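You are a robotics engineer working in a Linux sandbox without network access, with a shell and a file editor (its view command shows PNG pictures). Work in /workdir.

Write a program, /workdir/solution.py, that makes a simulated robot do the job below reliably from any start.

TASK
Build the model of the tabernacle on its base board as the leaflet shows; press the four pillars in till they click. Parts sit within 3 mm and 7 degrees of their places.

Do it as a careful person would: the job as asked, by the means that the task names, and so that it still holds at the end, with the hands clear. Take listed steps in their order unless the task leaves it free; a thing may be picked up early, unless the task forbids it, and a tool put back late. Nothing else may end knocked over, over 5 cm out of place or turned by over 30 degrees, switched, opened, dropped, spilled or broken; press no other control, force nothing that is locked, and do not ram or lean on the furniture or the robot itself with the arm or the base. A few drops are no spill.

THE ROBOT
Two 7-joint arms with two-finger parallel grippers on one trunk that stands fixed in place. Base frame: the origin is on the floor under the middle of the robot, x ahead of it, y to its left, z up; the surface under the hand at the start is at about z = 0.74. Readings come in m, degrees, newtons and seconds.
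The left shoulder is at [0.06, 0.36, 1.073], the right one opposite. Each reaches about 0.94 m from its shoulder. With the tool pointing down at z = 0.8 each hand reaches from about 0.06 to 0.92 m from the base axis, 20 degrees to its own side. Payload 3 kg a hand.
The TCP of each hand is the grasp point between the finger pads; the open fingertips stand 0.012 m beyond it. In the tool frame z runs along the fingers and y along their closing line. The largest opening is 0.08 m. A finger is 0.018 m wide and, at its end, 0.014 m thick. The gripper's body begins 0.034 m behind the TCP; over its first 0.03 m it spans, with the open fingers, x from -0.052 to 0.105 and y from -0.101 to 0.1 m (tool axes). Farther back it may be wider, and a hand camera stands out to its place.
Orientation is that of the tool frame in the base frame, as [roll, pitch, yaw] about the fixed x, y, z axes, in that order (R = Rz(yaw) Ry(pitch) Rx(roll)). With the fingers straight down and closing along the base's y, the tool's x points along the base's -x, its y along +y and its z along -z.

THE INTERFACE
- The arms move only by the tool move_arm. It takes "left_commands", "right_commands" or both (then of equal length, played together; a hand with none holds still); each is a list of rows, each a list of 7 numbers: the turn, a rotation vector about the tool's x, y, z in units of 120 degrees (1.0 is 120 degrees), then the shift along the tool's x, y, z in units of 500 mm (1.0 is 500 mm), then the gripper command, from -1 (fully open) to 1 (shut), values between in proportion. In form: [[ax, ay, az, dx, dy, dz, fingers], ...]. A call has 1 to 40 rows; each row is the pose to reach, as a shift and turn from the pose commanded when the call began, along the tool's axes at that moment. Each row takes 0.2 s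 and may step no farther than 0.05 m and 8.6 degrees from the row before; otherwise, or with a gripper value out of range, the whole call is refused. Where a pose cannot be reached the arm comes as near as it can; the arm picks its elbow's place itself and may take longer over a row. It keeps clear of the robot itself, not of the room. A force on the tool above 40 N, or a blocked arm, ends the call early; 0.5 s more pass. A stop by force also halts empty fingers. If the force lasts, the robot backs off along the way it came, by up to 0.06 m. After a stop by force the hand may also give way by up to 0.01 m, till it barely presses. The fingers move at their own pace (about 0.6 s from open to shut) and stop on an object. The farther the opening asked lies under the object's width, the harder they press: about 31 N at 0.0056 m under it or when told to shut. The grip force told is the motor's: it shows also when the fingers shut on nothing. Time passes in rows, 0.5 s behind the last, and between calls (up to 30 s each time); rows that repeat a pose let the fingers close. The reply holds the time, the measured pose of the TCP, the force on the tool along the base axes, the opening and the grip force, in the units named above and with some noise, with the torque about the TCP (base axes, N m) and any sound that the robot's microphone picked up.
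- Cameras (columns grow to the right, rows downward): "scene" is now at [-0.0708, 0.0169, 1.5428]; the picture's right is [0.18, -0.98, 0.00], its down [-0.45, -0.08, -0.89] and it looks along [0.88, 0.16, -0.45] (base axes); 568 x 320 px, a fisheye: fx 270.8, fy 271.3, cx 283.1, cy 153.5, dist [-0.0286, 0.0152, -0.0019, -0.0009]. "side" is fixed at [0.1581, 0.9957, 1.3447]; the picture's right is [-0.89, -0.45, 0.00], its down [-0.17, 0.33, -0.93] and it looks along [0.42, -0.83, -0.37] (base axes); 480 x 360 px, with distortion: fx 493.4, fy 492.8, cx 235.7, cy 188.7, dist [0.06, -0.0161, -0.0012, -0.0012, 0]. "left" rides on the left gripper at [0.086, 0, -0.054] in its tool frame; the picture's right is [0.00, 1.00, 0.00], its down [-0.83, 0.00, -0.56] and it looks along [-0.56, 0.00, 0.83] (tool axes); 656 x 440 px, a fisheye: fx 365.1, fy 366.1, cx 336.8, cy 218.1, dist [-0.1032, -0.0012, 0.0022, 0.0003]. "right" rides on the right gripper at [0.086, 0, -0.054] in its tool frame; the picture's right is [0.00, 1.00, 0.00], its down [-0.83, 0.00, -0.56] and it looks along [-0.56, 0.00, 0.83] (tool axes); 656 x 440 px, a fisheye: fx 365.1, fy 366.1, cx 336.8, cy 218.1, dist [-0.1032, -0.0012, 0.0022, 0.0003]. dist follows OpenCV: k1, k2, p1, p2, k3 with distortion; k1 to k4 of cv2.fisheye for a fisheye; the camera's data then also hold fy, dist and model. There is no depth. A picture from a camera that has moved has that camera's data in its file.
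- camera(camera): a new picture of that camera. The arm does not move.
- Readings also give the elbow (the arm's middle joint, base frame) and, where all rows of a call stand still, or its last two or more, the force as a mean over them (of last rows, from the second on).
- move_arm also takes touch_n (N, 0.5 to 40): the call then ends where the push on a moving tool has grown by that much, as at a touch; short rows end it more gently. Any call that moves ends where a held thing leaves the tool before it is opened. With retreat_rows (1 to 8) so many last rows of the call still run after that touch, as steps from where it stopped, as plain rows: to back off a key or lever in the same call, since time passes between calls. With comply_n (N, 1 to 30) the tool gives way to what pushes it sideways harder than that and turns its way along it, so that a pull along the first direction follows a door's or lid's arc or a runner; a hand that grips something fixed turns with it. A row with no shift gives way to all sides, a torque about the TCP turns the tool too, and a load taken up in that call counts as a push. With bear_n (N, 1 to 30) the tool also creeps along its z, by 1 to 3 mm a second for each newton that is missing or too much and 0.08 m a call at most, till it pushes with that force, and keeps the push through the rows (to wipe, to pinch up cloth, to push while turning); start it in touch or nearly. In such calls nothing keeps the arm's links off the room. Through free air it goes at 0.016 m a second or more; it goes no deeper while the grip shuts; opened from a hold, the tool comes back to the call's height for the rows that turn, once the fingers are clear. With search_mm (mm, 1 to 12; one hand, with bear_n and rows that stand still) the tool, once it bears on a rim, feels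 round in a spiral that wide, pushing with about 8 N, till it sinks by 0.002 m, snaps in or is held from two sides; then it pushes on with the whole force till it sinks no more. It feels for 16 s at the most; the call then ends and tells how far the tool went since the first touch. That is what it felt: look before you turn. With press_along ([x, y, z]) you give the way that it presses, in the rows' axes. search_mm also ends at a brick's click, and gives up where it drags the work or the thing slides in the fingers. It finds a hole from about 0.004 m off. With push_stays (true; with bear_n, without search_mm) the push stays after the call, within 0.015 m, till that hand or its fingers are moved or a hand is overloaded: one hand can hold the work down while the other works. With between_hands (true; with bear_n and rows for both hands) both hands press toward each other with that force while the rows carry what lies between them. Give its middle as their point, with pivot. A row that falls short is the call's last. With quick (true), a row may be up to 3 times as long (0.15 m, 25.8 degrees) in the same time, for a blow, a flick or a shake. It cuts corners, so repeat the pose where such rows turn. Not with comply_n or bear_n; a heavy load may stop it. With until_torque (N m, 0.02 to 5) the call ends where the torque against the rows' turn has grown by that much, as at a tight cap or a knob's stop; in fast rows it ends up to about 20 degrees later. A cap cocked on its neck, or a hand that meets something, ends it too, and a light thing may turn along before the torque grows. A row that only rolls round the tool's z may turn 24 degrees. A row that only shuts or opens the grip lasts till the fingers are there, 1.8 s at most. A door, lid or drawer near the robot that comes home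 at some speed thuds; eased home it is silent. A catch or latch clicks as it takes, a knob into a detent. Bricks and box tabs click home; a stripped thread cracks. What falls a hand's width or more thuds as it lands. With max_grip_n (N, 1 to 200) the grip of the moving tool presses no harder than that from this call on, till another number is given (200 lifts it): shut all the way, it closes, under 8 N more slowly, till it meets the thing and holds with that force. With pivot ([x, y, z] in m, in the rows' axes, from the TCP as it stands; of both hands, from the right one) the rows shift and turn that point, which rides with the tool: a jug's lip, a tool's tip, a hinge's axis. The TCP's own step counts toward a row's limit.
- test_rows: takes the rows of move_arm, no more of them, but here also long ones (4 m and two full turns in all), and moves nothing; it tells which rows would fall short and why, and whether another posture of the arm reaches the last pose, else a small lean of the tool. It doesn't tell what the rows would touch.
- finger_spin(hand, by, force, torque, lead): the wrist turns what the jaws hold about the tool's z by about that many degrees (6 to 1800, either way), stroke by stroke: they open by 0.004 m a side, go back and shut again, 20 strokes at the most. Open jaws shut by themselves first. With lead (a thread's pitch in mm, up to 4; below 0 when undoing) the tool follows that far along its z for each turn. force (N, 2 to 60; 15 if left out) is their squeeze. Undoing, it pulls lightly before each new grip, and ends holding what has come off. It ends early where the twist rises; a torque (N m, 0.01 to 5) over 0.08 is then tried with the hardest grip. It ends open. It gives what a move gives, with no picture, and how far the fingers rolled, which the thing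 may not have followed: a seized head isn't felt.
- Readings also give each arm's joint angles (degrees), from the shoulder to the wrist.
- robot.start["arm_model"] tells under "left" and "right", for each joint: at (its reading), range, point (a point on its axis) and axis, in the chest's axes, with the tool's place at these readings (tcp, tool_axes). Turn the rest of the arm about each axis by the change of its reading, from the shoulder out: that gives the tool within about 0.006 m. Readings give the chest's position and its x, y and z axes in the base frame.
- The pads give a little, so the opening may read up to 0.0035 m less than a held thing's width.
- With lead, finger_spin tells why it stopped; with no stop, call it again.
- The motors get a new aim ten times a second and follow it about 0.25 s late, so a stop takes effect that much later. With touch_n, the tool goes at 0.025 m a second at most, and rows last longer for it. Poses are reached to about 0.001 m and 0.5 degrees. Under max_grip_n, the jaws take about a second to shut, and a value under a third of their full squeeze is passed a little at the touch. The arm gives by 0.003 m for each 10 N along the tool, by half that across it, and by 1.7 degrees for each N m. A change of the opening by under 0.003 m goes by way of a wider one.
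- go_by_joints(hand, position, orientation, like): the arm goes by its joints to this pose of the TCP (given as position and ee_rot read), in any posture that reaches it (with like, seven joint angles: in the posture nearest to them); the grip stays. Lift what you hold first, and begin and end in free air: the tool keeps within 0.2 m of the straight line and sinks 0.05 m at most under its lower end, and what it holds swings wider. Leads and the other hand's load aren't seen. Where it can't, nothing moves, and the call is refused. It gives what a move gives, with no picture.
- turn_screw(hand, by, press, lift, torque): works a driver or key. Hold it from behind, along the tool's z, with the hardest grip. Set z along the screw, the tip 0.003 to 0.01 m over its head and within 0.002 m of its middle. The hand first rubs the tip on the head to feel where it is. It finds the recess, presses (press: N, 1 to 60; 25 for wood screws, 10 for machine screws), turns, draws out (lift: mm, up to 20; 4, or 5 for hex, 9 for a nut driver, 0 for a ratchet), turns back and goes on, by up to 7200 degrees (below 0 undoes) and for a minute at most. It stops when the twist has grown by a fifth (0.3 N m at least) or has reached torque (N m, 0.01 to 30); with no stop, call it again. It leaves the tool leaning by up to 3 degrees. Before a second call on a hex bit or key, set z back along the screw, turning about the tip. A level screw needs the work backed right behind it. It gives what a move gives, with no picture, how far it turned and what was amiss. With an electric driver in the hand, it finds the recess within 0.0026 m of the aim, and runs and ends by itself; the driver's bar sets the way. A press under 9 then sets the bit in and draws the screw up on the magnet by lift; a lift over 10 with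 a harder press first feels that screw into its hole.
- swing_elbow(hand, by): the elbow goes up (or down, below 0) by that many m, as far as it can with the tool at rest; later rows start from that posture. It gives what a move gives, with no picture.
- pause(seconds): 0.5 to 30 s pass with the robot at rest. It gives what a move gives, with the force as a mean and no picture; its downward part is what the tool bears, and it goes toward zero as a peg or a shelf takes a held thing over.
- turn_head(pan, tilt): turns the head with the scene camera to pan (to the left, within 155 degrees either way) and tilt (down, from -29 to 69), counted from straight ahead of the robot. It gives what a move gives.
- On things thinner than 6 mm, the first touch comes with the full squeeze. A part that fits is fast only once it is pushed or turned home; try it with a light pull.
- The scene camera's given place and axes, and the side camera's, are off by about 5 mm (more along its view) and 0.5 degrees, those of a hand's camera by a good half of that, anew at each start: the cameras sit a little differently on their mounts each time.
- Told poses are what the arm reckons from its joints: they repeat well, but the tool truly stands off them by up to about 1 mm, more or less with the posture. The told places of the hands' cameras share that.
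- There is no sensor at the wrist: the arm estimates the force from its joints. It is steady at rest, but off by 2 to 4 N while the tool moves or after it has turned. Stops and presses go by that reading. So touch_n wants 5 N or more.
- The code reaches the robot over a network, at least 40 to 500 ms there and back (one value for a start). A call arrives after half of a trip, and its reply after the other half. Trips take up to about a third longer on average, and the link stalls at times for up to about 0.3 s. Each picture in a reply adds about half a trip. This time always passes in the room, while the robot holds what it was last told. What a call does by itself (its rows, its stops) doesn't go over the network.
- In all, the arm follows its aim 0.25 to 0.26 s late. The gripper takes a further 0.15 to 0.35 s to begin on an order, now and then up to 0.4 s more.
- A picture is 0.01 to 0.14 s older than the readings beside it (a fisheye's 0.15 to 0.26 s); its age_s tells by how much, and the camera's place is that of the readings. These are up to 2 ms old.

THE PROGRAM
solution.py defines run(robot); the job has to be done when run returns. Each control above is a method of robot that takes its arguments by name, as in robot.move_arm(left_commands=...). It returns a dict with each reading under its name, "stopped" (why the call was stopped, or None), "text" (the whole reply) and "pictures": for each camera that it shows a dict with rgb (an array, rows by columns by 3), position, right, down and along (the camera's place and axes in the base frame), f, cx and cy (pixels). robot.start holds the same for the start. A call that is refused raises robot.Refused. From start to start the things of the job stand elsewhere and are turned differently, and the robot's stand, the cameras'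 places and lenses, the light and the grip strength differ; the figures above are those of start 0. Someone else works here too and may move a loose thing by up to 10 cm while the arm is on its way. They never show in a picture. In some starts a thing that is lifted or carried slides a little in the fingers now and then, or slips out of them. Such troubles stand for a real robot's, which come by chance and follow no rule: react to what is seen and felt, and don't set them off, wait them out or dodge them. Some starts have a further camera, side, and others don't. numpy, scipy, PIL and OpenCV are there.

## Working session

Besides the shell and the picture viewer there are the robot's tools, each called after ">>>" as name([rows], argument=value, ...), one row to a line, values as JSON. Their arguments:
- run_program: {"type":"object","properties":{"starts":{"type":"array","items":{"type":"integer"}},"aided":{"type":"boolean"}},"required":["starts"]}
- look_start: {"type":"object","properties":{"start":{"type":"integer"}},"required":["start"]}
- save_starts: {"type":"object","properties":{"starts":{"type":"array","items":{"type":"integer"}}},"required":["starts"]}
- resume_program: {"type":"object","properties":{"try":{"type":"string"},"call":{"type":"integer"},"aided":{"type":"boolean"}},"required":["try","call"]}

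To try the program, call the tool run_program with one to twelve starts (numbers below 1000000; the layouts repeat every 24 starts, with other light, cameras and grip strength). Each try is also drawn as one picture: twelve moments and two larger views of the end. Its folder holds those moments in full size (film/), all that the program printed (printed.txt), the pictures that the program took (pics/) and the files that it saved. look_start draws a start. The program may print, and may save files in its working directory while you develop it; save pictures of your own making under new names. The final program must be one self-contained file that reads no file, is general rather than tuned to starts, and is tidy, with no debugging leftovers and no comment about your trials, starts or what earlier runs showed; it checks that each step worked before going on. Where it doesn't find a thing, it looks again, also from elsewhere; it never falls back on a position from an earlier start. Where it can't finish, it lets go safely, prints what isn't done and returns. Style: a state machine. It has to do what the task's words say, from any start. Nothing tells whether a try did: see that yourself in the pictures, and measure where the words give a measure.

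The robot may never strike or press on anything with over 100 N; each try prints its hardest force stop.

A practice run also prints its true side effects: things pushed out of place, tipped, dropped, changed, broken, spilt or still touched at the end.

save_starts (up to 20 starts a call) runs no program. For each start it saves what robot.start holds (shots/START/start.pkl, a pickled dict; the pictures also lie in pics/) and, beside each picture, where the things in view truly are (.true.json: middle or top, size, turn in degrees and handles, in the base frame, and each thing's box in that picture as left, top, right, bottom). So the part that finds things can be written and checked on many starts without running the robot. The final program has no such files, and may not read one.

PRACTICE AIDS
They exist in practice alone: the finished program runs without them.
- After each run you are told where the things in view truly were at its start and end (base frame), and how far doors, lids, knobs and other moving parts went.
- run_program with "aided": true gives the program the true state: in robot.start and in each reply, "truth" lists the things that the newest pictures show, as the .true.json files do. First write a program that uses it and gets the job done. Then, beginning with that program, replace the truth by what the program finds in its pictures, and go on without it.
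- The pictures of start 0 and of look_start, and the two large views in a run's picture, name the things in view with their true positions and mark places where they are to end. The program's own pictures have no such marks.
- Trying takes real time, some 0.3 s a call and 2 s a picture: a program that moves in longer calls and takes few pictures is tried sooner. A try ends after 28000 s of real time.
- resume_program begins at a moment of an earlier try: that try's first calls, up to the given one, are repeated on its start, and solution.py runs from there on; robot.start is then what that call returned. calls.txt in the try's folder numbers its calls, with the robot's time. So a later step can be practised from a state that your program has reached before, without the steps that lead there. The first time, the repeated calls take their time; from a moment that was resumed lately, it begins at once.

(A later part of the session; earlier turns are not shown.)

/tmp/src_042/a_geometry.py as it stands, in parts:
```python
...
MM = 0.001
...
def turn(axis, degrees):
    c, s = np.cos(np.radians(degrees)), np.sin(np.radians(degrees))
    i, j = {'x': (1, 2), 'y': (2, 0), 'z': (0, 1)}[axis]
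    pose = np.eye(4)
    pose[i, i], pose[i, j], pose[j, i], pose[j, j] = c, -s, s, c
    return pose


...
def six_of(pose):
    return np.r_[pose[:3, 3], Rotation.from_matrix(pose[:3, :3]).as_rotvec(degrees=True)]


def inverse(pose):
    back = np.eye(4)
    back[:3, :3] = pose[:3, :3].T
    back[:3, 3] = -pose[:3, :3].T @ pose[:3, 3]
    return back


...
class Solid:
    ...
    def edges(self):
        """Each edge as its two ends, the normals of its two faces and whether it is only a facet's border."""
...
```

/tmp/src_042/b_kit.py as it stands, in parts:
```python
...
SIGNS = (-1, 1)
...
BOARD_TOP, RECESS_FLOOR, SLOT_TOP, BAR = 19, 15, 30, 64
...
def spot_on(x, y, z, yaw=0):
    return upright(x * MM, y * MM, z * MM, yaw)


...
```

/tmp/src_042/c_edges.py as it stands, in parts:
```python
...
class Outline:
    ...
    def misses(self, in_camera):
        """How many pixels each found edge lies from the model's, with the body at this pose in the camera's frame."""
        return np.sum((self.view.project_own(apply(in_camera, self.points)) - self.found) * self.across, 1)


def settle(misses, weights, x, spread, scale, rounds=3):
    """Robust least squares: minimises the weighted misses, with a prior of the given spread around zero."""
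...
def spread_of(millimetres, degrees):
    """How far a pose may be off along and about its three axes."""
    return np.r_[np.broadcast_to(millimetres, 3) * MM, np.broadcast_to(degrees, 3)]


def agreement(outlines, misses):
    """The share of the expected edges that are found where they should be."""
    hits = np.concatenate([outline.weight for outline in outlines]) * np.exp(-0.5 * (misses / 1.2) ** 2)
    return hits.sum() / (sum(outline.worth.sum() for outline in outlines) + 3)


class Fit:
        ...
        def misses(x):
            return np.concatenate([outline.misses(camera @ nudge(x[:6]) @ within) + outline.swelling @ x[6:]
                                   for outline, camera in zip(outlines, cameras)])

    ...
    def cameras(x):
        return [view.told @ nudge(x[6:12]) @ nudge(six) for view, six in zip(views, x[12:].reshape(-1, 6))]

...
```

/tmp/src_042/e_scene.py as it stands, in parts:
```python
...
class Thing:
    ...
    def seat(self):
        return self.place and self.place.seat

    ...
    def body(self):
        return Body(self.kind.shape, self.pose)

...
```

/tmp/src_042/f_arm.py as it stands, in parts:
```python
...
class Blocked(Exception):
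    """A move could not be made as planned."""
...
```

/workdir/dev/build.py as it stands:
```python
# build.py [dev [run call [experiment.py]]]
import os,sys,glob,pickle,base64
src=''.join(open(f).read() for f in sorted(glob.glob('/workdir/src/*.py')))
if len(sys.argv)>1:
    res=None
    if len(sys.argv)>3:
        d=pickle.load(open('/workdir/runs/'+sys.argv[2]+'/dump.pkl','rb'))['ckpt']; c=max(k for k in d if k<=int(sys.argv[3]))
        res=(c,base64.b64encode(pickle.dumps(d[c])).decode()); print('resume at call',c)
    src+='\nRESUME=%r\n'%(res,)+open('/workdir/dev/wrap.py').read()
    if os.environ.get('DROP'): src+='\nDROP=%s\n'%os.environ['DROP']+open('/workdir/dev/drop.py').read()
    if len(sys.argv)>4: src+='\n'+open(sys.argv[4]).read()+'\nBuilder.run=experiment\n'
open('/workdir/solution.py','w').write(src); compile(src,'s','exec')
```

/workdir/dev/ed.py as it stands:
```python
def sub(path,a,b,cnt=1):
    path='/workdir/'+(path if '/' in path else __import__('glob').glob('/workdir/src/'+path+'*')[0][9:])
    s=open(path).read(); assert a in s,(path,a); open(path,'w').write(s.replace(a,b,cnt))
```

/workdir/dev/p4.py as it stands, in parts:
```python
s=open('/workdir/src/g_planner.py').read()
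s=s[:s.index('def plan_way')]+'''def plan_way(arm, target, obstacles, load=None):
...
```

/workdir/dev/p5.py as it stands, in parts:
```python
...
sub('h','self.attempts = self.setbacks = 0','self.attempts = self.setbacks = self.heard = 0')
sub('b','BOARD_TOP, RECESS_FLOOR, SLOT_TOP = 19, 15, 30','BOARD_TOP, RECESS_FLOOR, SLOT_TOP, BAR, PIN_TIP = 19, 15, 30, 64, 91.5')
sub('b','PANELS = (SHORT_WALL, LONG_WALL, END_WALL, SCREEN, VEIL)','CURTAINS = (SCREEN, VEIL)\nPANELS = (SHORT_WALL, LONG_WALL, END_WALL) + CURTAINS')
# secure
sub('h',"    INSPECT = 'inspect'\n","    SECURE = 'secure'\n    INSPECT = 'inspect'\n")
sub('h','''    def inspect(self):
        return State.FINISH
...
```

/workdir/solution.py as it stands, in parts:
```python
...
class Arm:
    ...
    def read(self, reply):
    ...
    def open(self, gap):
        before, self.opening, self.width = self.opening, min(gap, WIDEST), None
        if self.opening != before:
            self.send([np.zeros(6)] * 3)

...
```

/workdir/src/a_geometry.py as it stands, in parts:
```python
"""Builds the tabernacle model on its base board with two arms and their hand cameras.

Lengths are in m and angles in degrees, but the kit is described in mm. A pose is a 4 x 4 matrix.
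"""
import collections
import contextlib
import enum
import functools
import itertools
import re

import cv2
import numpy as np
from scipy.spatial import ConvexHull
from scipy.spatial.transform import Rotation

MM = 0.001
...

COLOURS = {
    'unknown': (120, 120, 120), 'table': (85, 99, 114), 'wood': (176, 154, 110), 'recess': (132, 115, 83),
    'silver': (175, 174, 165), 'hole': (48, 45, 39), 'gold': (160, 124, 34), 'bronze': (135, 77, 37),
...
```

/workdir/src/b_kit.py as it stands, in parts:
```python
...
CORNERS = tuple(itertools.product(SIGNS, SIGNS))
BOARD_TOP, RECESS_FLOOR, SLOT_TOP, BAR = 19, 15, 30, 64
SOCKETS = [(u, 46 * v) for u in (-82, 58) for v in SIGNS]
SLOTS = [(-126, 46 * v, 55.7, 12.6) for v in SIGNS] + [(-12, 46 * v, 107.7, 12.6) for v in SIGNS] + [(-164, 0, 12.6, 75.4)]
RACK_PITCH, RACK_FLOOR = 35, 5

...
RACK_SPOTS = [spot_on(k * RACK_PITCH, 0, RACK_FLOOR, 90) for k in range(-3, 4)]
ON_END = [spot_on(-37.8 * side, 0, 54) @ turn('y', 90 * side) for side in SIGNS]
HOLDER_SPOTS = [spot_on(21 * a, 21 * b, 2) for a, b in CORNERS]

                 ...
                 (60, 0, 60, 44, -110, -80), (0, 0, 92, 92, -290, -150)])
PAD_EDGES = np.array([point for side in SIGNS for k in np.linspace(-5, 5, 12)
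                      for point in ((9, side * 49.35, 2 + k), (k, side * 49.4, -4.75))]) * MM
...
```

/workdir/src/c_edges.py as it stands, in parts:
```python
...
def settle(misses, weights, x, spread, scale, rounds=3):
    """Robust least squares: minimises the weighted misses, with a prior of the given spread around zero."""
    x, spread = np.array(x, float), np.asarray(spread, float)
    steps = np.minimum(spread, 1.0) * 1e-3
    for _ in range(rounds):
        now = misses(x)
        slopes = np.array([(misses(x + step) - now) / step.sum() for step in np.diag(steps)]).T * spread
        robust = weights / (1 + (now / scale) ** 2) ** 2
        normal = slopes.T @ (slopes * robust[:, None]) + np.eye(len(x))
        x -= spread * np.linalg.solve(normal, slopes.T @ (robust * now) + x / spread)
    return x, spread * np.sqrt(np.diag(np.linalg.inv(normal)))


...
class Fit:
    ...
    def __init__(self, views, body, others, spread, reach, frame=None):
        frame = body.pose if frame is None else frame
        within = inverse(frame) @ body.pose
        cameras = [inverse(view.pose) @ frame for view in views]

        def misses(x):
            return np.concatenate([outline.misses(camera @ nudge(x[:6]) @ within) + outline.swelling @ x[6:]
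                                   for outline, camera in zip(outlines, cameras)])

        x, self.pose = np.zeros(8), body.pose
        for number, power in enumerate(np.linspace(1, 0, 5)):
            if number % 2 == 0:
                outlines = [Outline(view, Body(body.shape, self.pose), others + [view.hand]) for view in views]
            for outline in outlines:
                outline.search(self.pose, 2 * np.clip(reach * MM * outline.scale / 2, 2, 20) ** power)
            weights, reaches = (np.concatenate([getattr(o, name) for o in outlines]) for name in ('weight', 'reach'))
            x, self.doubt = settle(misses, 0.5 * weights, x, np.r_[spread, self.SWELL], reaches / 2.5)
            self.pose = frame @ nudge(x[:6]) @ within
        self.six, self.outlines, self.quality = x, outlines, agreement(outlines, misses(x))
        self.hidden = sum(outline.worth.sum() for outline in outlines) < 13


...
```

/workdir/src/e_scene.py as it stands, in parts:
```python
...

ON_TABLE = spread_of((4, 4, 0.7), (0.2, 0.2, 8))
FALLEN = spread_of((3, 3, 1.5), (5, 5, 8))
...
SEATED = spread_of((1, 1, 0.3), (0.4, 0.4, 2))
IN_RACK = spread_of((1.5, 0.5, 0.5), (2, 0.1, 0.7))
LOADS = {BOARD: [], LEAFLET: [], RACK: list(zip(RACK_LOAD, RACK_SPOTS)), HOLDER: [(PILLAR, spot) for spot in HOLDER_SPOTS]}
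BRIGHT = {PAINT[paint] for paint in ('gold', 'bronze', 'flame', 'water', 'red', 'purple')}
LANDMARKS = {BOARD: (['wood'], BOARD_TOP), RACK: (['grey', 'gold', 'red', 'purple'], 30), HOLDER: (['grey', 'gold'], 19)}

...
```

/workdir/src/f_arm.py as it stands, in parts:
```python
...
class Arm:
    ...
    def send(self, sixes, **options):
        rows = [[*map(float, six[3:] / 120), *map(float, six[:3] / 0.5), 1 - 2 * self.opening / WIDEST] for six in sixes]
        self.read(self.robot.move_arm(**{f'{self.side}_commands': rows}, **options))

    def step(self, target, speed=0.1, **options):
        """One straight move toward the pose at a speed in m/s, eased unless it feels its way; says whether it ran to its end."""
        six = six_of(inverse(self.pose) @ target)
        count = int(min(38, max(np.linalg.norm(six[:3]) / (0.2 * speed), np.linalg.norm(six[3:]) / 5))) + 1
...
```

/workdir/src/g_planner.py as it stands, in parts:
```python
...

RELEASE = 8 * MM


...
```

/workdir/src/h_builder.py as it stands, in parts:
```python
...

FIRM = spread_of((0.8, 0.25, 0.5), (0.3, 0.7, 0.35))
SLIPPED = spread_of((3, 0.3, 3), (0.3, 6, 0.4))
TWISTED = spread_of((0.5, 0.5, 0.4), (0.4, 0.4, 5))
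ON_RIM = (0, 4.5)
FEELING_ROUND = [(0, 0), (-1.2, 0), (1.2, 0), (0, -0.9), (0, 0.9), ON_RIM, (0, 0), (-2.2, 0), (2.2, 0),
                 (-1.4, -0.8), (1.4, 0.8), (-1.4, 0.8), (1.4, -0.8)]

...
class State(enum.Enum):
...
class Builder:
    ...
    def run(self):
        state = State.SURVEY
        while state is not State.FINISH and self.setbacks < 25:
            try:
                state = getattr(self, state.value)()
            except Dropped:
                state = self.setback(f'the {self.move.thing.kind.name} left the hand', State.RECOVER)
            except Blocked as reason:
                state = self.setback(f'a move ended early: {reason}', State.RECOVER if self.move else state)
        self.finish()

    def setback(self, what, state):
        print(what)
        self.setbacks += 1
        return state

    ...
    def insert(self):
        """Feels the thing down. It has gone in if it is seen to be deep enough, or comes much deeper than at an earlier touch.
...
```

```bash
cd /workdir; cat dev/ed.py; cat dev/wrap.py | sed -n 25,45p; cat > dev/lint.py <<'EOF'
import ast,sys,collections,re
src=open('/workdir/solution.py').read(); t=ast.parse(src)
loads=collections.Counter()
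for n in ast.walk(t):
    if isinstance(n,ast.Name) and isinstance(n.ctx,ast.Load): loads[n.id]+=1
    if isinstance(n,ast.Attribute) and isinstance(n.ctx,ast.Load): loads[n.attr]+=1
    if isinstance(n,ast.Constant) and isinstance(n.value,str): loads[n.value]+=1
for n in ast.walk(t):
    if isinstance(n,(ast.FunctionDef,ast.ClassDef)) and not loads[n.name] and not n.name.startswith('__'): print('unused def',n.name,n.lineno)
    if isinstance(n,ast.Attribute) and isinstance(n.ctx,ast.Store) and not loads[n.attr]: print('unused attr',n.attr,n.lineno)
    if isinstance(n,ast.Import):
        for a in n.names:
            if not loads[(a.asname or a.name)]: print('unused import',a.name)
for n in t.body:
    if isinstance(n,ast.Assign):
        for x in ast.walk(n):
            if isinstance(x,ast.Name) and isinstance(x.ctx,ast.Store) and not loads[x.id]: print('unused const',x.id)
for f in ast.walk(t):
    if isinstance(f,ast.FunctionDef):
        ld={n.id for n in ast.walk(f) if isinstance(n,ast.Name) and isinstance(n.ctx,ast.Load)}
        st={n.id for n in ast.walk(f) if isinstance(n,ast.Name) and isinstance(n.ctx,ast.Store)}|{a.arg for a in f.args.args}
        un=st-ld-{'_','self'}
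        if un: print('unused local',f.name,un)
print('long lines',sum(len(l)>120 for l in src.splitlines()),'lines',len(src.splitlines()))
for c in re.findall(r"'([a-z ]+)': \(\d",src):
    if src.count("'%s'"%c)<2: print('unused colour',c)
EOF
python3 dev/build.py; python3 dev/lint.py; grep -n "settle(" src/*.py
```

```text
def sub(path,a,b,cnt=1):
    path='/workdir/'+(path if '/' in path else __import__('glob').glob('/workdir/src/'+path+'*')[0][9:])
    s=open(path).read(); assert a in s,(path,a); open(path,'w').write(s.replace(a,b,cnt))
                _SHOTS.append(dict(call=_CALLS[0],side=a.side,pic=rep['pictures'][a.side],p=a.pose[:3,3],R=a.pose[:3,:3],gap=a.gap,truth=rep.get('truth'),state=_snap_scene(b),tag=b._state))
                log('   pic',len(_SHOTS)-1,'call',_CALLS[0])
            heard=[l for l in rep.get('text','').splitlines() if l.startswith('heard')]
            if rep.get('stopped') or heard: log('   call',_CALLS[0],name,'stopped:',(rep.get('stopped') or '')[:90],*heard)
            return rep
        return g
_Fit=Fit
class Fit(_Fit):
    def __init__(s,views,body,others,spread,reach,frame=None):
        _Fit.__init__(s,views,body,others,spread,reach,frame)
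        name=[k for k,v in _KINDS.items() if v.shape is body.shape]
        log('   fit',name[0] if name else '?','hand' if frame is not None else '','r%.0f q%.2f'%(reach,s.quality),s.six[:3]*1e3,s.six[3:6],'n%d'%sum(o.worth.sum() for o in s.outlines))
_locate=locate
def locate(*a):
    m=_locate(*a); log('   locate share %.2f'%m.share); return m
_bp=by_planks
def by_planks(view,wall,*a):
    r=_bp(view,wall,*a); d=six_of(inverse(wall.pose)@r); log('   planks x %.1f z %.1f tilt %.1f'%(d[0]*1e3,d[2]*1e3,d[4]) if r is not wall.pose else '   planks none'); return r
_cal=calibrate
def calibrate(*a):
    r=_cal(*a); log('   calibrate',len(a[0]),six_of(r[0])*[1e3,1e3,1e3,1,1,1],'z %.1f q %.2f'%(r[1][2,3]*1e3,r[2])); return r
long lines 116 lines 2524
src/c_edges.py:136:def settle(misses, weights, x, spread, scale, rounds=3):
src/c_edges.py:185:            x, self.doubt = settle(misses, 0.5 * weights, x, np.r_[spread, self.SWELL], reaches / 2.5)
src/c_edges.py:277:        x = settle(misses, np.r_[0.5 * weights, np.ones(len(found))], x, spread, scales, 2)[0]
```

```bash
cd /workdir; cat > /tmp/e1.py <<'EOF'
import sys; sys.path.insert(0,'/workdir/dev')
from ed import sub
sub('c',"    return x, spread * np.sqrt(np.diag(np.linalg.inv(normal)))","    return x")
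sub('c',"x, self.doubt = settle(","x = settle(")
sub('c',"spread, scales, 2)[0]","spread, scales, 2)")
sub('c',"self.six, self.outlines, self.quality = x, outlines, agreement(outlines, misses(x))","self.quality = agreement(outlines, misses(x))")
sub('dev/wrap.py',"s.six[:3]*1e3,s.six[3:6],'n%d'%sum(o.worth.sum() for o in s.outlines))","six_of(inverse(body.pose)@s.pose)*[1e3,1e3,1e3,1,1,1],'hidden' if s.hidden else '')")
sub('f',"""        self.read(self.robot.move_arm(**{f'{self.side}_commands': rows}, **options))
""","""        try:
            self.read(self.robot.move_arm(**{f'{self.side}_commands': rows}, **options))
        except self.robot.Refused as refusal:
            raise Blocked(str(refusal))
""")
sub('h',"""            except Blocked as reason:
                state = self.setback(f'a move ended early: {reason}', State.RECOVER if self.move else state)""",
"""            except (Blocked, ValueError) as reason:
                state = self.setback(f'a step ended early: {reason}', State.RECOVER if self.move else state)""")
sub('a','''"""Builds the tabernacle model on its base board with two arms and their hand cameras.

Lengths are in m and angles in degrees, but the kit is described in mm. A pose is a 4 x 4 matrix.
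"""''','''"""Builds the tabernacle model on its base board with two arms and their hand cameras.

The kit is described as solids. Things are found by their colours and silhouettes, and their poses are refined by
fitting the solids' edges to the pictures. A planner chooses one move of one thing at a time, and the state machine at
the end of this file carries it out:

    survey > calibrate > inventory > choose
    choose > approach > grasp > lift > carry > align > insert > (press >) release > check > choose
    choose > approach > grasp > slide > choose          to bring a stand within reach, and back
    choose > approach > drag > choose                   to free a part that can't be gripped where it is
    choose > secure > choose                            to press in a pillar that has sprung out
    any step that fails > recover or search > choose
    choose > inspect > finish

Lengths are in m and angles in degrees, but the kit is described in mm. A pose is a 4 x 4 matrix.
"""''')
sub('a',"""COLOURS = {
""","""# The paints in a picture with balanced colours. 'unknown' may look like anything; 'hidden' covers what lies behind it.
COLOURS = {
""")
sub('b',"""BOARD_TOP, RECESS_FLOOR, SLOT_TOP, BAR = 19, 15, 30, 64
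SOCKETS = [(u, 46 * v) for u in (-82, 58) for v in SIGNS]
SLOTS = [(-126, 46 * v, 55.7, 12.6) for v in SIGNS] + [(-12, 46 * v, 107.7, 12.6) for v in SIGNS] + [(-164, 0, 12.6, 75.4)]
""","""BOARD_TOP, RECESS_FLOOR, SLOT_TOP = 19, 15, 30
BAR = 64  # how high a curtain's bar is over its hem
SOCKETS = [(u, 46 * v) for u in (-82, 58) for v in SIGNS]
SLOTS = [(u, 46 * v, long, 12.6) for u, long in ((-126, 55.7), (-12, 107.7)) for v in SIGNS] + [(-164, 0, 12.6, 75.4)]
""")
sub('b',"""ON_END = [spot_on(-37.8 * side, 0, 54) @ turn('y', 90 * side) for side in SIGNS]
""","""ON_END = [spot_on(-37.8 * side, 0, 54) @ turn('y', 90 * side) for side in SIGNS]  # a long wall stood on one end
""")
sub('b',"""PAD_EDGES = np.array(""","""# Where the open fingers' pads meet their backs, and the directions along and across those edges.
PAD_EDGES = np.array(""")
sub('e',"""ON_TABLE = spread_of(""","""# How far a pose may be off, by how the thing stands.
ON_TABLE = spread_of(""")
sub('e',"""IN_RACK = spread_of((1.5, 0.5, 0.5), (2, 0.1, 0.7))
LOADS = {""","""IN_RACK = spread_of((1.5, 0.5, 0.5), (2, 0.1, 0.7))

# The stands with what they carry at first; the paints that stand out; the paints that show a stand, and how high.
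LOADS = {""")
sub('g',"""RELEASE = 8 * MM
""","""RELEASE = 8 * MM  # how much the fingers open to let go
""")
sub('h',"""FIRM = spread_of(""","""# How far a held thing may be off from where it was gripped.
FIRM = spread_of(""")
sub('h',"""TWISTED = spread_of((0.5, 0.5, 0.4), (0.4, 0.4, 5))
ON_RIM""","""TWISTED = spread_of((0.5, 0.5, 0.4), (0.4, 0.4, 5))

# Where a thing is felt down, one place after the other, in mm along and across its seat.
ON_RIM""")
EOF
python3 /tmp/e1.py && python3 dev/build.py && python3 dev/lint.py; awk 'length>120 {print FILENAME":"FNR":"length": "$0}' src/*.py | sed 's/^src\/\(.\)_[a-z]*\.py/\1/'
```

```text
long lines 115 lines 2548
a:204:124:                     rows.append(np.r_[a + part * (b - a), (b - a) / length, left, right, facet, min(1.0, length / spacing)])
a:289:127:         spans = [np.einsum('nij,nj->ni', np.abs(f[:, :3, :3]), h) for f, h in ((frames, halves), (other.frames, other.halves))]
a:298:125:         spaces = np.abs(axes @ offset) - np.abs(axes) @ halves[i, :, None] - np.abs(axes @ turned) @ other.halves[j, :, None]
b:47:131:         if min(rocked) > level - 0.1 * MM and all(same[2, :3] @ rest[2, :3] < 0.98 for rest in rests for same in kind.alike(pose)):
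b:75:124:         solids += block(u, v, long, wide, BOARD_TOP, SLOT_TOP - 1.5, 'hidden') + patch(u, v, *inner, SLOT_TOP - 1.5, 'hole')
b:78:130:         solids += block(u, v, 17.8, 17.8, BOARD_TOP, SLOT_TOP - 0.5, 'recess') + patch(u, v, 17.8, 17.8, SLOT_TOP - 0.5, 'silver')
b:116:123:     solids = block(0, 0, 40, 40, 0, 21.8, 'bronze') + fence(0, 0, (40, 40), (29.6, 29.6), (29.6, 29.6), 21.8, 29, 'bronze')
b:118:122:     return Kind('bronze altar', solids + horns(17.8, 29, 33.5, 'bronze'), boxes, squarely(17, 40, 40), askew(22), turns=4)
b:123:123:     return Kind('laver foot', solids, [(0, 0, 17, 17, 0, 19), (0, 0, 6, 6, 19, 26)], anywhere(12, 18), askew(13), turns=24)
b:150:122:     solids = block(0, 0, 14, 14, 0, 26.6, 'gold') + block(0, 0, 16, 16, 26.6, 30.1, 'gold') + horns(6, 30.1, 34.5, 'gold')
b:164:126:     return Kind('fire grate', solids, [(0, 0, 28, 28, 0, 5.1), (0, 0, 15, 15, 5, 28)], anywhere(15, 16.2), askew(16), turns=4)
b:170:131:     return Kind('laver basin', solids, [(0, 0, 32, 20, 0, 17.6), (0, 0, 20, 32, 0, 17.6)], anywhere(10, 32.2), askew(14), turns=24)
b:185:128:     profile = [(2.6, 0), (3.9, 1.9), (3.9, 9.8), (6, 9.8), (6, 73), (7.4, 78), (7.4, 79.5), (2.6, 79.5), (2.6, 88), (0.9, 91.5)]
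b:194:143:     rough = [((0, 0, z), 0, 0) for z in (25, 40, 54, 66) if length < 80] + [((k * corner, 0, 37.8), 90, 90) for k in (-0.9, -0.5, 0, 0.5, 0.9)]
b:210:123: INCENSE, ARK, GRATE, BASIN, LID, PILLAR = make_incense(), make_ark(), make_grate(), make_basin(), make_lid(), make_pillar()
b:229:126:     """A place for a part: the leaflet's step, what goes there, on which kind of host, where on it and how deep it goes in."""
b:237:129:     recesses = ((ALTAR, 149.8, 0), (FOOT, 97.4, 0), (SHOWBREAD, 4.2, 20), (INCENSE, -52, 0), (ARK, -126, 0), (LAMPSTAND, 4, -20))
b:259:126: HAND = Boxes.of([(0, 0, 48, 202, -50, -34), (0, 0, 64, 206, -150, -50), (-39, 0, 26, 36, -82, -42), (92, 0, 42, 44, -90, -44),
b:269:127:                      for wide, inner, outer, z0, z1 in ((18, 0, 14.1, -8, 12), (19, 3, 20, -15, -8), (21, 6, 26.5, -34, -15))])
b:277:124:         rings = [rectangle(0, side * (gap / 2 + (inner + outer) / 2), wide, outer - inner, z) for z, wide, inner, outer in (
c:202:124:     """The pose of a wall, seen edge on, at which the joints of its planks and its lower corner lie on lines in the picture.
c:212:123:     corner = max([outward * (half - 0.2) + 10 * UP, outward * (half - 4.4)], key=lambda point: outward @ unit(point - eye))
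c:213:124:     marks = np.r_[np.linspace(-half, half, round(half / 6.25) + 1).clip(0.8 - half)[:, None] * outward + top * UP, [corner]]
c:230:123:     inside, outside = (np.clip(2.5 * at(gold, points[:, -1] + side * 1.3 * outward) / level - 0.9, 0, 1) for side in SIGNS)
c:238:123:     return wall.pose @ spot_on(along[best, 0], 0, pivot - drop[best, 0]) @ turn('y', tilt[best, 0]) @ spot_on(0, 0, -pivot)
c:242:124:     """Where the picture shows the open fingers' dark pads meet their light backs, and the directions across those edges."""
c:243:128:     pixels, along, outward = (view.project(apply(view.tool, PAD_EDGES + offset * MM)) for offset in (0, PAD_ALONG, PAD_OUTWARD))
d:52:124:         """For each paint what it gains at these points, which may lie the slack behind known things; and which are seen."""
d:99:124:         eye, leeway, self.cell, self.shape = evidence.view.eye, offsets[:, 0].max() + 0.7 * offsets[:, 2].max(), cell, shape
d:113:122:         """The gain in area for the shape so turned, with its middle at each offset from the place; and its whole area."""
d:135:133:     steps, heights = (np.arange(-int(most / step), int(most / step) + 1) * step for most, step in ((leeway, cell), (rise, 2 * cell)))
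d:137:121:     windows = sorted((Window(item, centre, shape, offsets, cell) for item in evidence), key=lambda window: -window.worth)
d:164:125:         return match_turns(evidence, shape, apply(match.pose, shape.centre), turns, part * shape.radius, part * shape.radius)
d:169:131:             if len(chosen) < count and all(apart(match.pose, same)[1] > 30 for other in chosen for same in kind.alike(other.pose)):
d:177:131:     first = match_turns(evidence, shape, np.r_[place[:2], TABLE_TOP + 0.03], sum(resting, []), 0.012 + 0.3 * shape.radius, 0.03)[0]
d:182:134:             match = near(match, [nudge((0, 0, 0, *by)) @ match.pose for by in itertools.product((-step, 0, step), repeat=3)], 0.15)[0]
e:14:123: LOADS = {BOARD: [], LEAFLET: [], RACK: list(zip(RACK_LOAD, RACK_SPOTS)), HOLDER: [(PILLAR, spot) for spot in HOLDER_SPOTS]}
e:16:121: LANDMARKS = {BOARD: (['wood'], BOARD_TOP), RACK: (['grey', 'gold', 'red', 'purple'], 30), HOLDER: (['grey', 'gold'], 19)}
e:124:124:         kind, start, others = thing.kind, thing.place.pose if thing.place else thing.pose, self.bodies([thing]) + list(more)
e:128:137:             fit = max((Fit(views, Body(kind.shape, pose), others, IN_RACK, 2.5, groove) for pose in starts), key=lambda fit: fit.quality)
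e:148:125:         """Whether the views show a thing at this pose in its seat about as well as at any pose near it, or hide it there."""
e:156:123:         """How well the views agree with a thing and all that rides on it at about this pose, or tilted about the frame."""
e:161:121:         """Finds the table top. The room's wall stands at its right edge, and unknown things on the table to its left."""
e:163:129:         plans = [Plan(evidence, self.top, [PAINT[paint] for paint in paints]) for paints in (['table'], ['table', 'warm table'])]
e:176:124:         beside = (Plan.POINTS[..., 1] > self.high[1] + 0.02) & (Plan.POINTS[..., 0] > self.low[0] - 0.02) & (plan.count > 0)
e:184:125:         """Finds the board, the rack or the holder, with all that it carries, by its paints, its silhouette and its edges."""
e:187:132:         loads = [(thing.kind, inverse(stand.pose) @ thing.pose) for thing in riders if thing is not stand] if stand else LOADS[kind]
e:190:122:         matches = [locate(evidence, shape, place, np.arange(0, 360 / (1 if stand else kind.turns), 8), 0.4 * shape.radius)
e:218:122:         fit = max((Fit(views, body, self.bodies([leaflet]), ON_TABLE, 8) for body in bodies), key=lambda fit: fit.quality)
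e:232:121:         places = Plan(evidence, self.top + 0.012, paints).peaks(0.03, len(missing) + 4, self.inside(Plan.POINTS, -0.005))
e:264:128:             score = fit.quality * (match.gain / matches[0].gain) ** 0.5 + 0.07 * fit.pose[2, 2] + 0.04 * (lean_of(fit.pose) < 8)
f:24:122:         for point, axis, cross, angle in zip(self.points, self.axes, self.crosses, (joints - self.at).T[..., None, None]):
f:27:125:             poses[:, :3, :3] = poses[:, :3, :3] @ (np.eye(3) + np.sin(angle) * cross + (1 - np.cos(angle)) * (cross @ cross))
f:45:128:             steps = (slopes @ np.linalg.solve(slopes.transpose(0, 2, 1) @ slopes + 2e-4 * np.eye(6), errors[..., None]))[..., 0]
f:53:131:         balls = [elbow + 0.055 * axes[:, 3], elbow - 0.055 * axes[:, 3]] + [elbow + k * (wrist - elbow) for k in (0.25, 0.5, 0.75)]
f:64:128:         cost = 0.3 * np.abs(joints[:, 4]) + 0.2 * np.abs(joints[:, 2]) + 15 * (0.08 - room).clip(0) + 3 * (0.15 - slack).clip(0)
f:95:121:     While it holds a thing, width is that thing's width between the pads. Snaps and pops are added to the list of sounds.
f:118:121:         rows = [[*map(float, six[3:] / 120), *map(float, six[:3] / 0.5), 1 - 2 * self.opening / WIDEST] for six in sixes]
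f:125:129:         """One straight move toward the pose at a speed in m/s, eased unless it feels its way; says whether it ran to its end."""
f:133:124:         """Goes straight to the pose. The arm stands in steps of 1 mm; it tries for the best one for a point of the tool."""
f:144:122:         """Goes straight toward the pose till it is there or something is firmly in the way; tells how far short it is."""
f:157:123:             self.read(self.robot.go_by_joints(hand=self.side, position=target[:3, 3].tolist(), orientation=angles.tolist(),
f:183:124:         gains = balance_of(View(self.side, picture, self.pose, self.gap, self.mount, 1)) if len(self.balances) < 5 else None
g:10:127:     """The tool's poses in a kind's frame whose pads hold it and that otherwise keep off it, with their widths and their costs.
g:18:122:                 if slope == 90 or solid.corners[:, 2].min() - 20 * MM < centre[2, 3] < solid.corners[:, 2].max() + 6 * MM]
g:73:122:     """Where a thing is to go: a spot so deep in a host or else on the table, and the seat that it fills there, if any."""
g:85:132:         return lean_of(pose) < 12 and up < 0.6 * self.depth and max(across, along * (0.1 if self.host.kind is RACK else 1)) < 4 * MM
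g:89:121:     """How an arm brings a thing to a goal: the tool's pose in the thing's frame, the width there and the opening before.
g:111:133:         lowest = picks[:, 2] @ (0, 0, FINGERTIP, 1) - 9 * MM * np.abs(picks[:, 2, 0]) - (widths / 2 + 0.018) * np.abs(picks[:, 2, 1])
g:164:124:         turns = np.array([turn('z', yaw) @ turn('y', slant) @ DOWN @ turn('z', spin) for slant in (0, 7, 15, 30, 40, 50, 60)
g:175:125:         costs[:, some] += sum(hand_cost(poses[some], gaps[some], obstacles) for poses in (tools, later)) if some.any() else 0
g:184:123:         """A move that drags a part out of a tight place: to where it can be gripped, or else to where it has more room."""
g:191:127:             room = thing.boxes.clearance(np.array([shift(*part * way + 3 * MM * UP) for part in np.linspace(0, 1, 8)]), others)
g:192:123:             move = room.min() > min(0, room[0] - MM) and scene.inside(centre + way, 0.03) and self.fingertip_on(thing, way)
g:211:126:         """The first move for pushing back the leaflet, once no part waits beside it, or the rack, once the model is built."""
g:217:121:             if np.linalg.norm(way) > 0.02 and not (self.beside_leaflet(waiting, way[1]) if kind is LEAFLET else waiting):
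g:225:128:         return next(filter(None, (self.set_upright(thing, stops) for stops in range(3) for thing in self.scene.fallen())), None)
g:248:125:         """For each way in which the thing can lie on the table or stand on end in the rack, the goals that turn it there."""
g:255:132:             places.append([Goal(same) for pose in poses[kind.boxes.clearance(poses, others) > 6 * MM] for same in kind.alike(pose)])
g:276:130:         """What it costs to fill the seat as things stand, and the first move for it; without one, how far from possible it is."""
g:282:127:             move = cheapest([move] + [self.detour(thing, goals) for thing in parts if thing.kind in FURNITURE or thing.fallen])
g:294:134:         grid = np.mgrid[scene.low[0] + 0.04:scene.low[0] + 0.3:0.015, scene.low[1] + 0.12:scene.high[1] - 0.04:0.015].reshape(2, -1).T
g:296:123:         score = 3 * low.clip(0, 0.06) + high.clip(0, 0.12) - 0.25 * np.linalg.norm(grid - (scene.low[0] + 0.06, 0), axis=1)
g:305:125:         """For each place where the thing can stand for a while, in its stand if it has one, the goals that turn it there."""
g:319:123:                 if (load in WALLS) == (kind in WALLS) and all(apart(stand.pose @ spot, pose)[0] > 0.015 for pose in taken)]
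g:358:124:             if 1.5 < abs(lean) < 8 and min(np.linalg.norm(panel.pose[:2, 3] - places, axis=1)) < 0.05 and panel.detours < 4:
g:397:126:         fixed = [thing for thing in self.scene.present(self.scene.riders(stand)) if thing.host or thing.kind not in FURNITURE]
g:401:121:             room = [boxes.clearance(np.eye(4), sum((thing.boxes for thing in fixed), Boxes.of([])))[0] for boxes in lane]
g:404:126:             if self.scene.inside(pose[:3, 3], 0.035) and all(apart(pose, other)[0] > 0.012 for other in poses + [stand.pose]):
g:410:124:         boxes, way = sum((thing.boxes for thing in self.scene.riders(stand)), Boxes.of([])), pose[:3, 3] - stand.pose[:3, 3]
g:418:121:         clearing = [self.clear_away(thing, lane) for thing in loose if thing.boxes.clearance(np.eye(4), lane)[0] < 0.004]
g:451:122:     The load is the boxes of what the hand holds, in the tool's frame. Near its ends the way may be as narrow as they are.
g:477:123:         clear = np.all(hand.clearance(tools, obstacles) > needed) and kinematics.clearance(joints, obstacles).min() > 0.008
h:98:130:         return self.look_from(arm, [viewpoint(np.array([x - back, y, TABLE_TOP]), 0.3, 90, 180) for back in (0, 0.03, 0.06, 0.1)])
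h:115:121:         boxes = finger_boxes(self.move.opening) + load if load else Boxes.of([(0, 0, 18, self.move.opening / MM, 0, 12)])
h:131:125:         for arm, x, y in ((self.right, 0.27, right + 0.19), (self.right, 0.15, right + 0.43), (self.left, 0.29, left - 0.06),
h:134:121:         if not (scene.find_table(self.views) and scene.find_stand(self.views, BOARD) and scene.find_leaflet(self.views)):
h:174:128:         """Looks for a thing that is not where it was thought to be: round that place, all over the table, and all over anew."""
h:187:131:                 if views and (self.find_stand(thing, views) if thing.kind in LOADS else self.find_part(thing, views, near, tried)):
h:203:124:         goals += [Goal(seat.spot, scene.one(seat.host), seat.depth) for seat in self.open_seats() if seat.kind is thing.kind
h:208:125:                 scene.recognise((self.look_round(np.r_[place[:2], scene.top + 0.02]) + views[::-1])[:3], thing, place, goals)
h:243:122:         stuck = [thing for thing in scene.fallen() + scene.waiting(seats[0].kind) if not thing.host and thing.detours < 6]
h:245:126:         return State.APPROACH if self.move else self.setback(f'no way is found to fit the {seats[0].kind.name}', State.FINISH)
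h:263:122:         (cost,), (opening,) = entry_cost((thing.pose @ move.grip)[None], np.array([move.width]), scene.obstacles([thing]))
h:276:130:         arm.move(shift(*(arm.pose - tool)[2, 3] * rise) @ tool, 0.05, None if move.opening > move.width + 6 * MM else np.zeros(3))
h:302:123:                              if kind is not stand.kind or step > min([seat.step for seat in self.open_seats()], default=9)}
h:346:123:         if host and not self.scene.confirm([view], host, reach, [Body(self.move.thing.kind.shape, view.tool @ self.held)]):
h:355:130:             self.held = inverse(view.tool) @ by_planks(view, Body(kind.shape, view.tool @ self.held), others, inertia, sunk + 1.3)
h:359:137:             fits = [Fit([view], Body(kind.shape, shift(z=-drop * MM) @ pose), others, SLIPPED, 3.5, view.tool) for drop in (0, 4, 8, 12)]
h:360:124:             moved = max(fits + [Fit([view], Body(kind.shape, pose), others, TWISTED, 1.8)], key=lambda other: other.quality)
h:385:132:         stayed, raised = (scene.likeness(views, host, shift(z=rise) @ host.pose, arm.pose @ self.held, load) for rise in (0, 0.022))
h:420:127:         """Feels the thing down. It has gone in if it is seen to be deep enough, or comes much deeper than at an earlier touch.
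h:432:132:         arm.feel(shift(z=(depth - 2 * MM if hung else -4 * MM) - self.height()) @ arm.pose, speed=0.009 if kind in WALLS else 0.012)
h:508:127:         """Presses the pillars by their pins, from the last place of work on, till those that sprang out have clicked again."""
h:524:139:             views += self.look_from(self.right, [viewpoint(np.array([x, y, scene.top]), 0.26, elevation, 0) for elevation in (85, 75, 65)])
```

```bash
cd /workdir; cp solution.py /tmp/before_wrap.py; cat > /tmp/wrapper.py <<'EOF'
import tokenize,io,glob,re
def one(path):
    src=open(path).read()
    while True:
        lines=src.split('\n'); toks=list(tokenize.generate_tokens(io.StringIO(src).readline))
        stack=[]; cands={}
        for k,t in enumerate(toks):
            if t.type==tokenize.OP and t.string in ')]}': stack.pop()
            if stack and t.type not in (tokenize.NL,tokenize.COMMENT) and k and toks[k-1].end[0]==t.start[0] and not (t.type==tokenize.OP and t.string in ')]}'):
                prev=toks[k-1]
                kind=None
                if t.string=='for' and t.type==tokenize.NAME: kind=0
                elif prev.string==',' and prev.type==tokenize.OP: kind=1
                elif t.string in('and','or') and t.type==tokenize.NAME: kind=2
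                elif t.string=='if' and t.type==tokenize.NAME: kind=1.5
                if kind is not None and stack[-1][2]!='f': cands.setdefault(t.start[0],[]).append((len(stack),kind,t.start[1],stack[-1][1]+1))
            if t.type==tokenize.OP and t.string in '([{': stack.append((t.start[0],t.start[1],''))
        done=True
        for n,l in enumerate(lines,1):
            if len(l)>120:
                ok=[(d,kd,-c,ind) for d,kd,c,ind in cands.get(n,[]) if c-1<=120 and ind+len(l)-c<=120 and ind<75 and c-ind>18 and d<=min(x[0] for x in cands[n])+0 ]
                if ok:
                    d,kd,c,ind=min(ok); c=-c
                    lines[n-1:n]=[l[:c].rstrip(),' '*ind+l[c:]]; src='\n'.join(lines); done=False; break
        if done: break
    open(path,'w').write(src)
import shutil; shutil.copytree('/workdir/src','/tmp/src_prewrap',dirs_exist_ok=True)
for p in sorted(glob.glob('/workdir/src/*.py')): one(p)
EOF
python3 /tmp/wrapper.py; diff -r /tmp/src_prewrap src | grep '^>' ; echo; awk 'length>120 {print FILENAME":"FNR":"length": "$0}' src/*.py | sed 's/^src\/\(.\)_[a-z]*\.py/\1/' | wc -l
```

```text
>                     rows.append(np.r_[a + part * (b - a), (b - a) / length, left, right, facet,
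>                                       min(1.0, length / spacing)])
>         spans = [np.einsum('nij,nj->ni', np.abs(f[:, :3, :3]), h)
>                  for f, h in ((frames, halves), (other.frames, other.halves))]
>         if min(rocked) > level - 0.1 * MM and all(same[2, :3] @ rest[2, :3] < 0.98 for rest in rests
>                                                   for same in kind.alike(pose)):
>         solids += block(u, v, long, wide, BOARD_TOP, SLOT_TOP - 1.5,
>                         'hidden') + patch(u, v, *inner, SLOT_TOP - 1.5, 'hole')
>         solids += block(u, v, 17.8, 17.8, BOARD_TOP, SLOT_TOP - 0.5,
>                         'recess') + patch(u, v, 17.8, 17.8, SLOT_TOP - 0.5, 'silver')
>     solids = block(0, 0, 40, 40, 0, 21.8, 'bronze') + fence(0, 0, (40, 40), (29.6, 29.6), (29.6, 29.6), 21.8, 29,
>                                                             'bronze')
>     return Kind('bronze altar', solids + horns(17.8, 29, 33.5, 'bronze'), boxes, squarely(17, 40, 40), askew(22),
>                 turns=4)
>     return Kind('laver foot', solids, [(0, 0, 17, 17, 0, 19), (0, 0, 6, 6, 19, 26)], anywhere(12, 18), askew(13),
>                 turns=24)
>     solids = block(0, 0, 14, 14, 0, 26.6, 'gold') + block(0, 0, 16, 16, 26.6, 30.1,
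>                                                           'gold') + horns(6, 30.1, 34.5, 'gold')
>     return Kind('fire grate', solids, [(0, 0, 28, 28, 0, 5.1), (0, 0, 15, 15, 5, 28)], anywhere(15, 16.2), askew(16),
>                 turns=4)
>     return Kind('laver basin', solids, [(0, 0, 32, 20, 0, 17.6), (0, 0, 20, 32, 0, 17.6)], anywhere(10, 32.2),
>                 askew(14), turns=24)
>     profile = [(2.6, 0), (3.9, 1.9), (3.9, 9.8), (6, 9.8), (6, 73), (7.4, 78), (7.4, 79.5), (2.6, 79.5), (2.6, 88),
>                (0.9, 91.5)]
>     rough = [((0, 0, z), 0, 0) for z in (25, 40, 54, 66)
>              if length < 80] + [((k * corner, 0, 37.8), 90, 90) for k in (-0.9, -0.5, 0, 0.5, 0.9)]
>     recesses = ((ALTAR, 149.8, 0), (FOOT, 97.4, 0), (SHOWBREAD, 4.2, 20), (INCENSE, -52, 0), (ARK, -126, 0),
>                 (LAMPSTAND, 4, -20))
> HAND = Boxes.of([(0, 0, 48, 202, -50, -34), (0, 0, 64, 206, -150, -50), (-39, 0, 26, 36, -82, -42),
>                  (92, 0, 42, 44, -90, -44),
>                      for wide, inner, outer, z0,
>                      z1 in ((18, 0, 14.1, -8, 12), (19, 3, 20, -15, -8), (21, 6, 26.5, -34, -15))])
>         rings = [rectangle(0, side * (gap / 2 + (inner + outer) / 2), wide, outer - inner, z)
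>                  for z, wide, inner, outer in (
>     corner = max([outward * (half - 0.2) + 10 * UP, outward * (half - 4.4)],
>                  key=lambda point: outward @ unit(point - eye))
>     marks = np.r_[np.linspace(-half, half, round(half / 6.25) + 1).clip(0.8 - half)[:, None] * outward + top * UP,
>                   [corner]]
>     inside, outside = (np.clip(2.5 * at(gold, points[:, -1] + side * 1.3 * outward) / level - 0.9, 0, 1)
>                        for side in SIGNS)
>     return wall.pose @ spot_on(along[best, 0], 0,
>                                pivot - drop[best, 0]) @ turn('y', tilt[best, 0]) @ spot_on(0, 0, -pivot)
>     pixels, along, outward = (view.project(apply(view.tool, PAD_EDGES + offset * MM))
>                               for offset in (0, PAD_ALONG, PAD_OUTWARD))
>     steps, heights = (np.arange(-int(most / step), int(most / step) + 1) * step
>                       for most, step in ((leeway, cell), (rise, 2 * cell)))
>     windows = sorted((Window(item, centre, shape, offsets, cell) for item in evidence),
>                      key=lambda window: -window.worth)
>         return match_turns(evidence, shape, apply(match.pose, shape.centre), turns, part * shape.radius,
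>                            part * shape.radius)
>             if len(chosen) < count and all(apart(match.pose, same)[1] > 30 for other in chosen
>                                            for same in kind.alike(other.pose)):
>     first = match_turns(evidence, shape, np.r_[place[:2], TABLE_TOP + 0.03], sum(resting, []),
>                         0.012 + 0.3 * shape.radius, 0.03)[0]
> LOADS = {BOARD: [], LEAFLET: [], RACK: list(zip(RACK_LOAD, RACK_SPOTS)),
>          HOLDER: [(PILLAR, spot) for spot in HOLDER_SPOTS]}
> LANDMARKS = {BOARD: (['wood'], BOARD_TOP), RACK: (['grey', 'gold', 'red', 'purple'], 30),
>              HOLDER: (['grey', 'gold'], 19)}
>             fit = max((Fit(views, Body(kind.shape, pose), others, IN_RACK, 2.5, groove) for pose in starts),
>                       key=lambda fit: fit.quality)
>         plans = [Plan(evidence, self.top, [PAINT[paint] for paint in paints])
>                  for paints in (['table'], ['table', 'warm table'])]
>         loads = [(thing.kind, inverse(stand.pose) @ thing.pose)
>                  for thing in riders if thing is not stand] if stand else LOADS[kind]
>         matches = [locate(evidence, shape, place, np.arange(0, 360 / (1 if stand else kind.turns), 8),
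>                           0.4 * shape.radius)
>         fit = max((Fit(views, body, self.bodies([leaflet]), ON_TABLE, 8) for body in bodies),
>                   key=lambda fit: fit.quality)
>         places = Plan(evidence, self.top + 0.012, paints).peaks(0.03, len(missing) + 4,
>                                                                 self.inside(Plan.POINTS, -0.005))
>         for point, axis, cross, angle in zip(self.points, self.axes, self.crosses,
>                                              (joints - self.at).T[..., None, None]):
>         balls = [elbow + 0.055 * axes[:, 3],
>                  elbow - 0.055 * axes[:, 3]] + [elbow + k * (wrist - elbow) for k in (0.25, 0.5, 0.75)]
>         rows = [[*map(float, six[3:] / 120), *map(float, six[:3] / 0.5), 1 - 2 * self.opening / WIDEST]
>                 for six in sixes]
>             self.read(self.robot.go_by_joints(hand=self.side, position=target[:3, 3].tolist(),
>                                               orientation=angles.tolist(),
>         gains = balance_of(View(self.side, picture, self.pose, self.gap, self.mount,
>                                 1)) if len(self.balances) < 5 else None
>         turns = np.array([turn('z', yaw) @ turn('y', slant) @ DOWN @ turn('z', spin)
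>                           for slant in (0, 7, 15, 30, 40, 50, 60)
>         costs[:, some] += sum(hand_cost(poses[some], gaps[some], obstacles)
>                               for poses in (tools, later)) if some.any() else 0
>             room = thing.boxes.clearance(np.array([shift(*part * way + 3 * MM * UP) for part in np.linspace(0, 1, 8)]),
>                                          others)
>             if np.linalg.norm(way) > 0.02 and not (self.beside_leaflet(waiting, way[1])
>                                                    if kind is LEAFLET else waiting):
>             places.append([Goal(same) for pose in poses[kind.boxes.clearance(poses, others) > 6 * MM]
>                            for same in kind.alike(pose)])
>             move = cheapest([move] + [self.detour(thing, goals)
>                                       for thing in parts if thing.kind in FURNITURE or thing.fallen])
>         grid = np.mgrid[scene.low[0] + 0.04:scene.low[0] + 0.3:0.015,
>                         scene.low[1] + 0.12:scene.high[1] - 0.04:0.015].reshape(2, -1).T
>                 if (load in WALLS) == (kind in WALLS)
>                 and all(apart(stand.pose @ spot, pose)[0] > 0.015 for pose in taken)]
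>             if 1.5 < abs(lean) < 8 and min(np.linalg.norm(panel.pose[:2, 3] - places,
>                                                           axis=1)) < 0.05 and panel.detours < 4:
>         fixed = [thing for thing in self.scene.present(self.scene.riders(stand))
>                  if thing.host or thing.kind not in FURNITURE]
>             room = [boxes.clearance(np.eye(4), sum((thing.boxes for thing in fixed), Boxes.of([])))[0]
>                     for boxes in lane]
>             if self.scene.inside(pose[:3, 3], 0.035) and all(apart(pose, other)[0] > 0.012
>                                                              for other in poses + [stand.pose]):
>         boxes, way = sum((thing.boxes for thing in self.scene.riders(stand)),
>                          Boxes.of([])), pose[:3, 3] - stand.pose[:3, 3]
>         clearing = [self.clear_away(thing, lane)
>                     for thing in loose if thing.boxes.clearance(np.eye(4), lane)[0] < 0.004]
>         for arm, x, y in ((self.right, 0.27, right + 0.19), (self.right, 0.15, right + 0.43),
>                           (self.left, 0.29, left - 0.06),
>         if not (scene.find_table(self.views) and scene.find_stand(self.views, BOARD)
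>                 and scene.find_leaflet(self.views)):
>                 if views and (self.find_stand(thing, views)
>                               if thing.kind in LOADS else self.find_part(thing, views, near, tried)):
>         goals += [Goal(seat.spot, scene.one(seat.host), seat.depth)
>                   for seat in self.open_seats() if seat.kind is thing.kind
>                 scene.recognise((self.look_round(np.r_[place[:2], scene.top + 0.02]) + views[::-1])[:3], thing, place,
>                                 goals)
>         stuck = [thing for thing in scene.fallen() + scene.waiting(seats[0].kind)
>                  if not thing.host and thing.detours < 6]
>         return State.APPROACH if self.move else self.setback(f'no way is found to fit the {seats[0].kind.name}',
>                                                              State.FINISH)
>         (cost,), (opening,) = entry_cost((thing.pose @ move.grip)[None], np.array([move.width]),
>                                          scene.obstacles([thing]))
>         arm.move(shift(*(arm.pose - tool)[2, 3] * rise) @ tool, 0.05,
>                  None if move.opening > move.width + 6 * MM else np.zeros(3))
>                              if kind is not stand.kind
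>                              or step > min([seat.step for seat in self.open_seats()], default=9)}
>         if host and not self.scene.confirm([view], host, reach,
>                                            [Body(self.move.thing.kind.shape, view.tool @ self.held)]):
>             self.held = inverse(view.tool) @ by_planks(view, Body(kind.shape, view.tool @ self.held), others, inertia,
>                                                        sunk + 1.3)
>             fits = [Fit([view], Body(kind.shape, shift(z=-drop * MM) @ pose), others, SLIPPED, 3.5, view.tool)
>                     for drop in (0, 4, 8, 12)]
>             moved = max(fits + [Fit([view], Body(kind.shape, pose), others, TWISTED, 1.8)],
>                         key=lambda other: other.quality)
>         stayed, raised = (scene.likeness(views, host, shift(z=rise) @ host.pose, arm.pose @ self.held, load)
>                           for rise in (0, 0.022))
>         arm.feel(shift(z=(depth - 2 * MM if hung else -4 * MM) - self.height()) @ arm.pose,
>                  speed=0.009 if kind in WALLS else 0.012)

45
```

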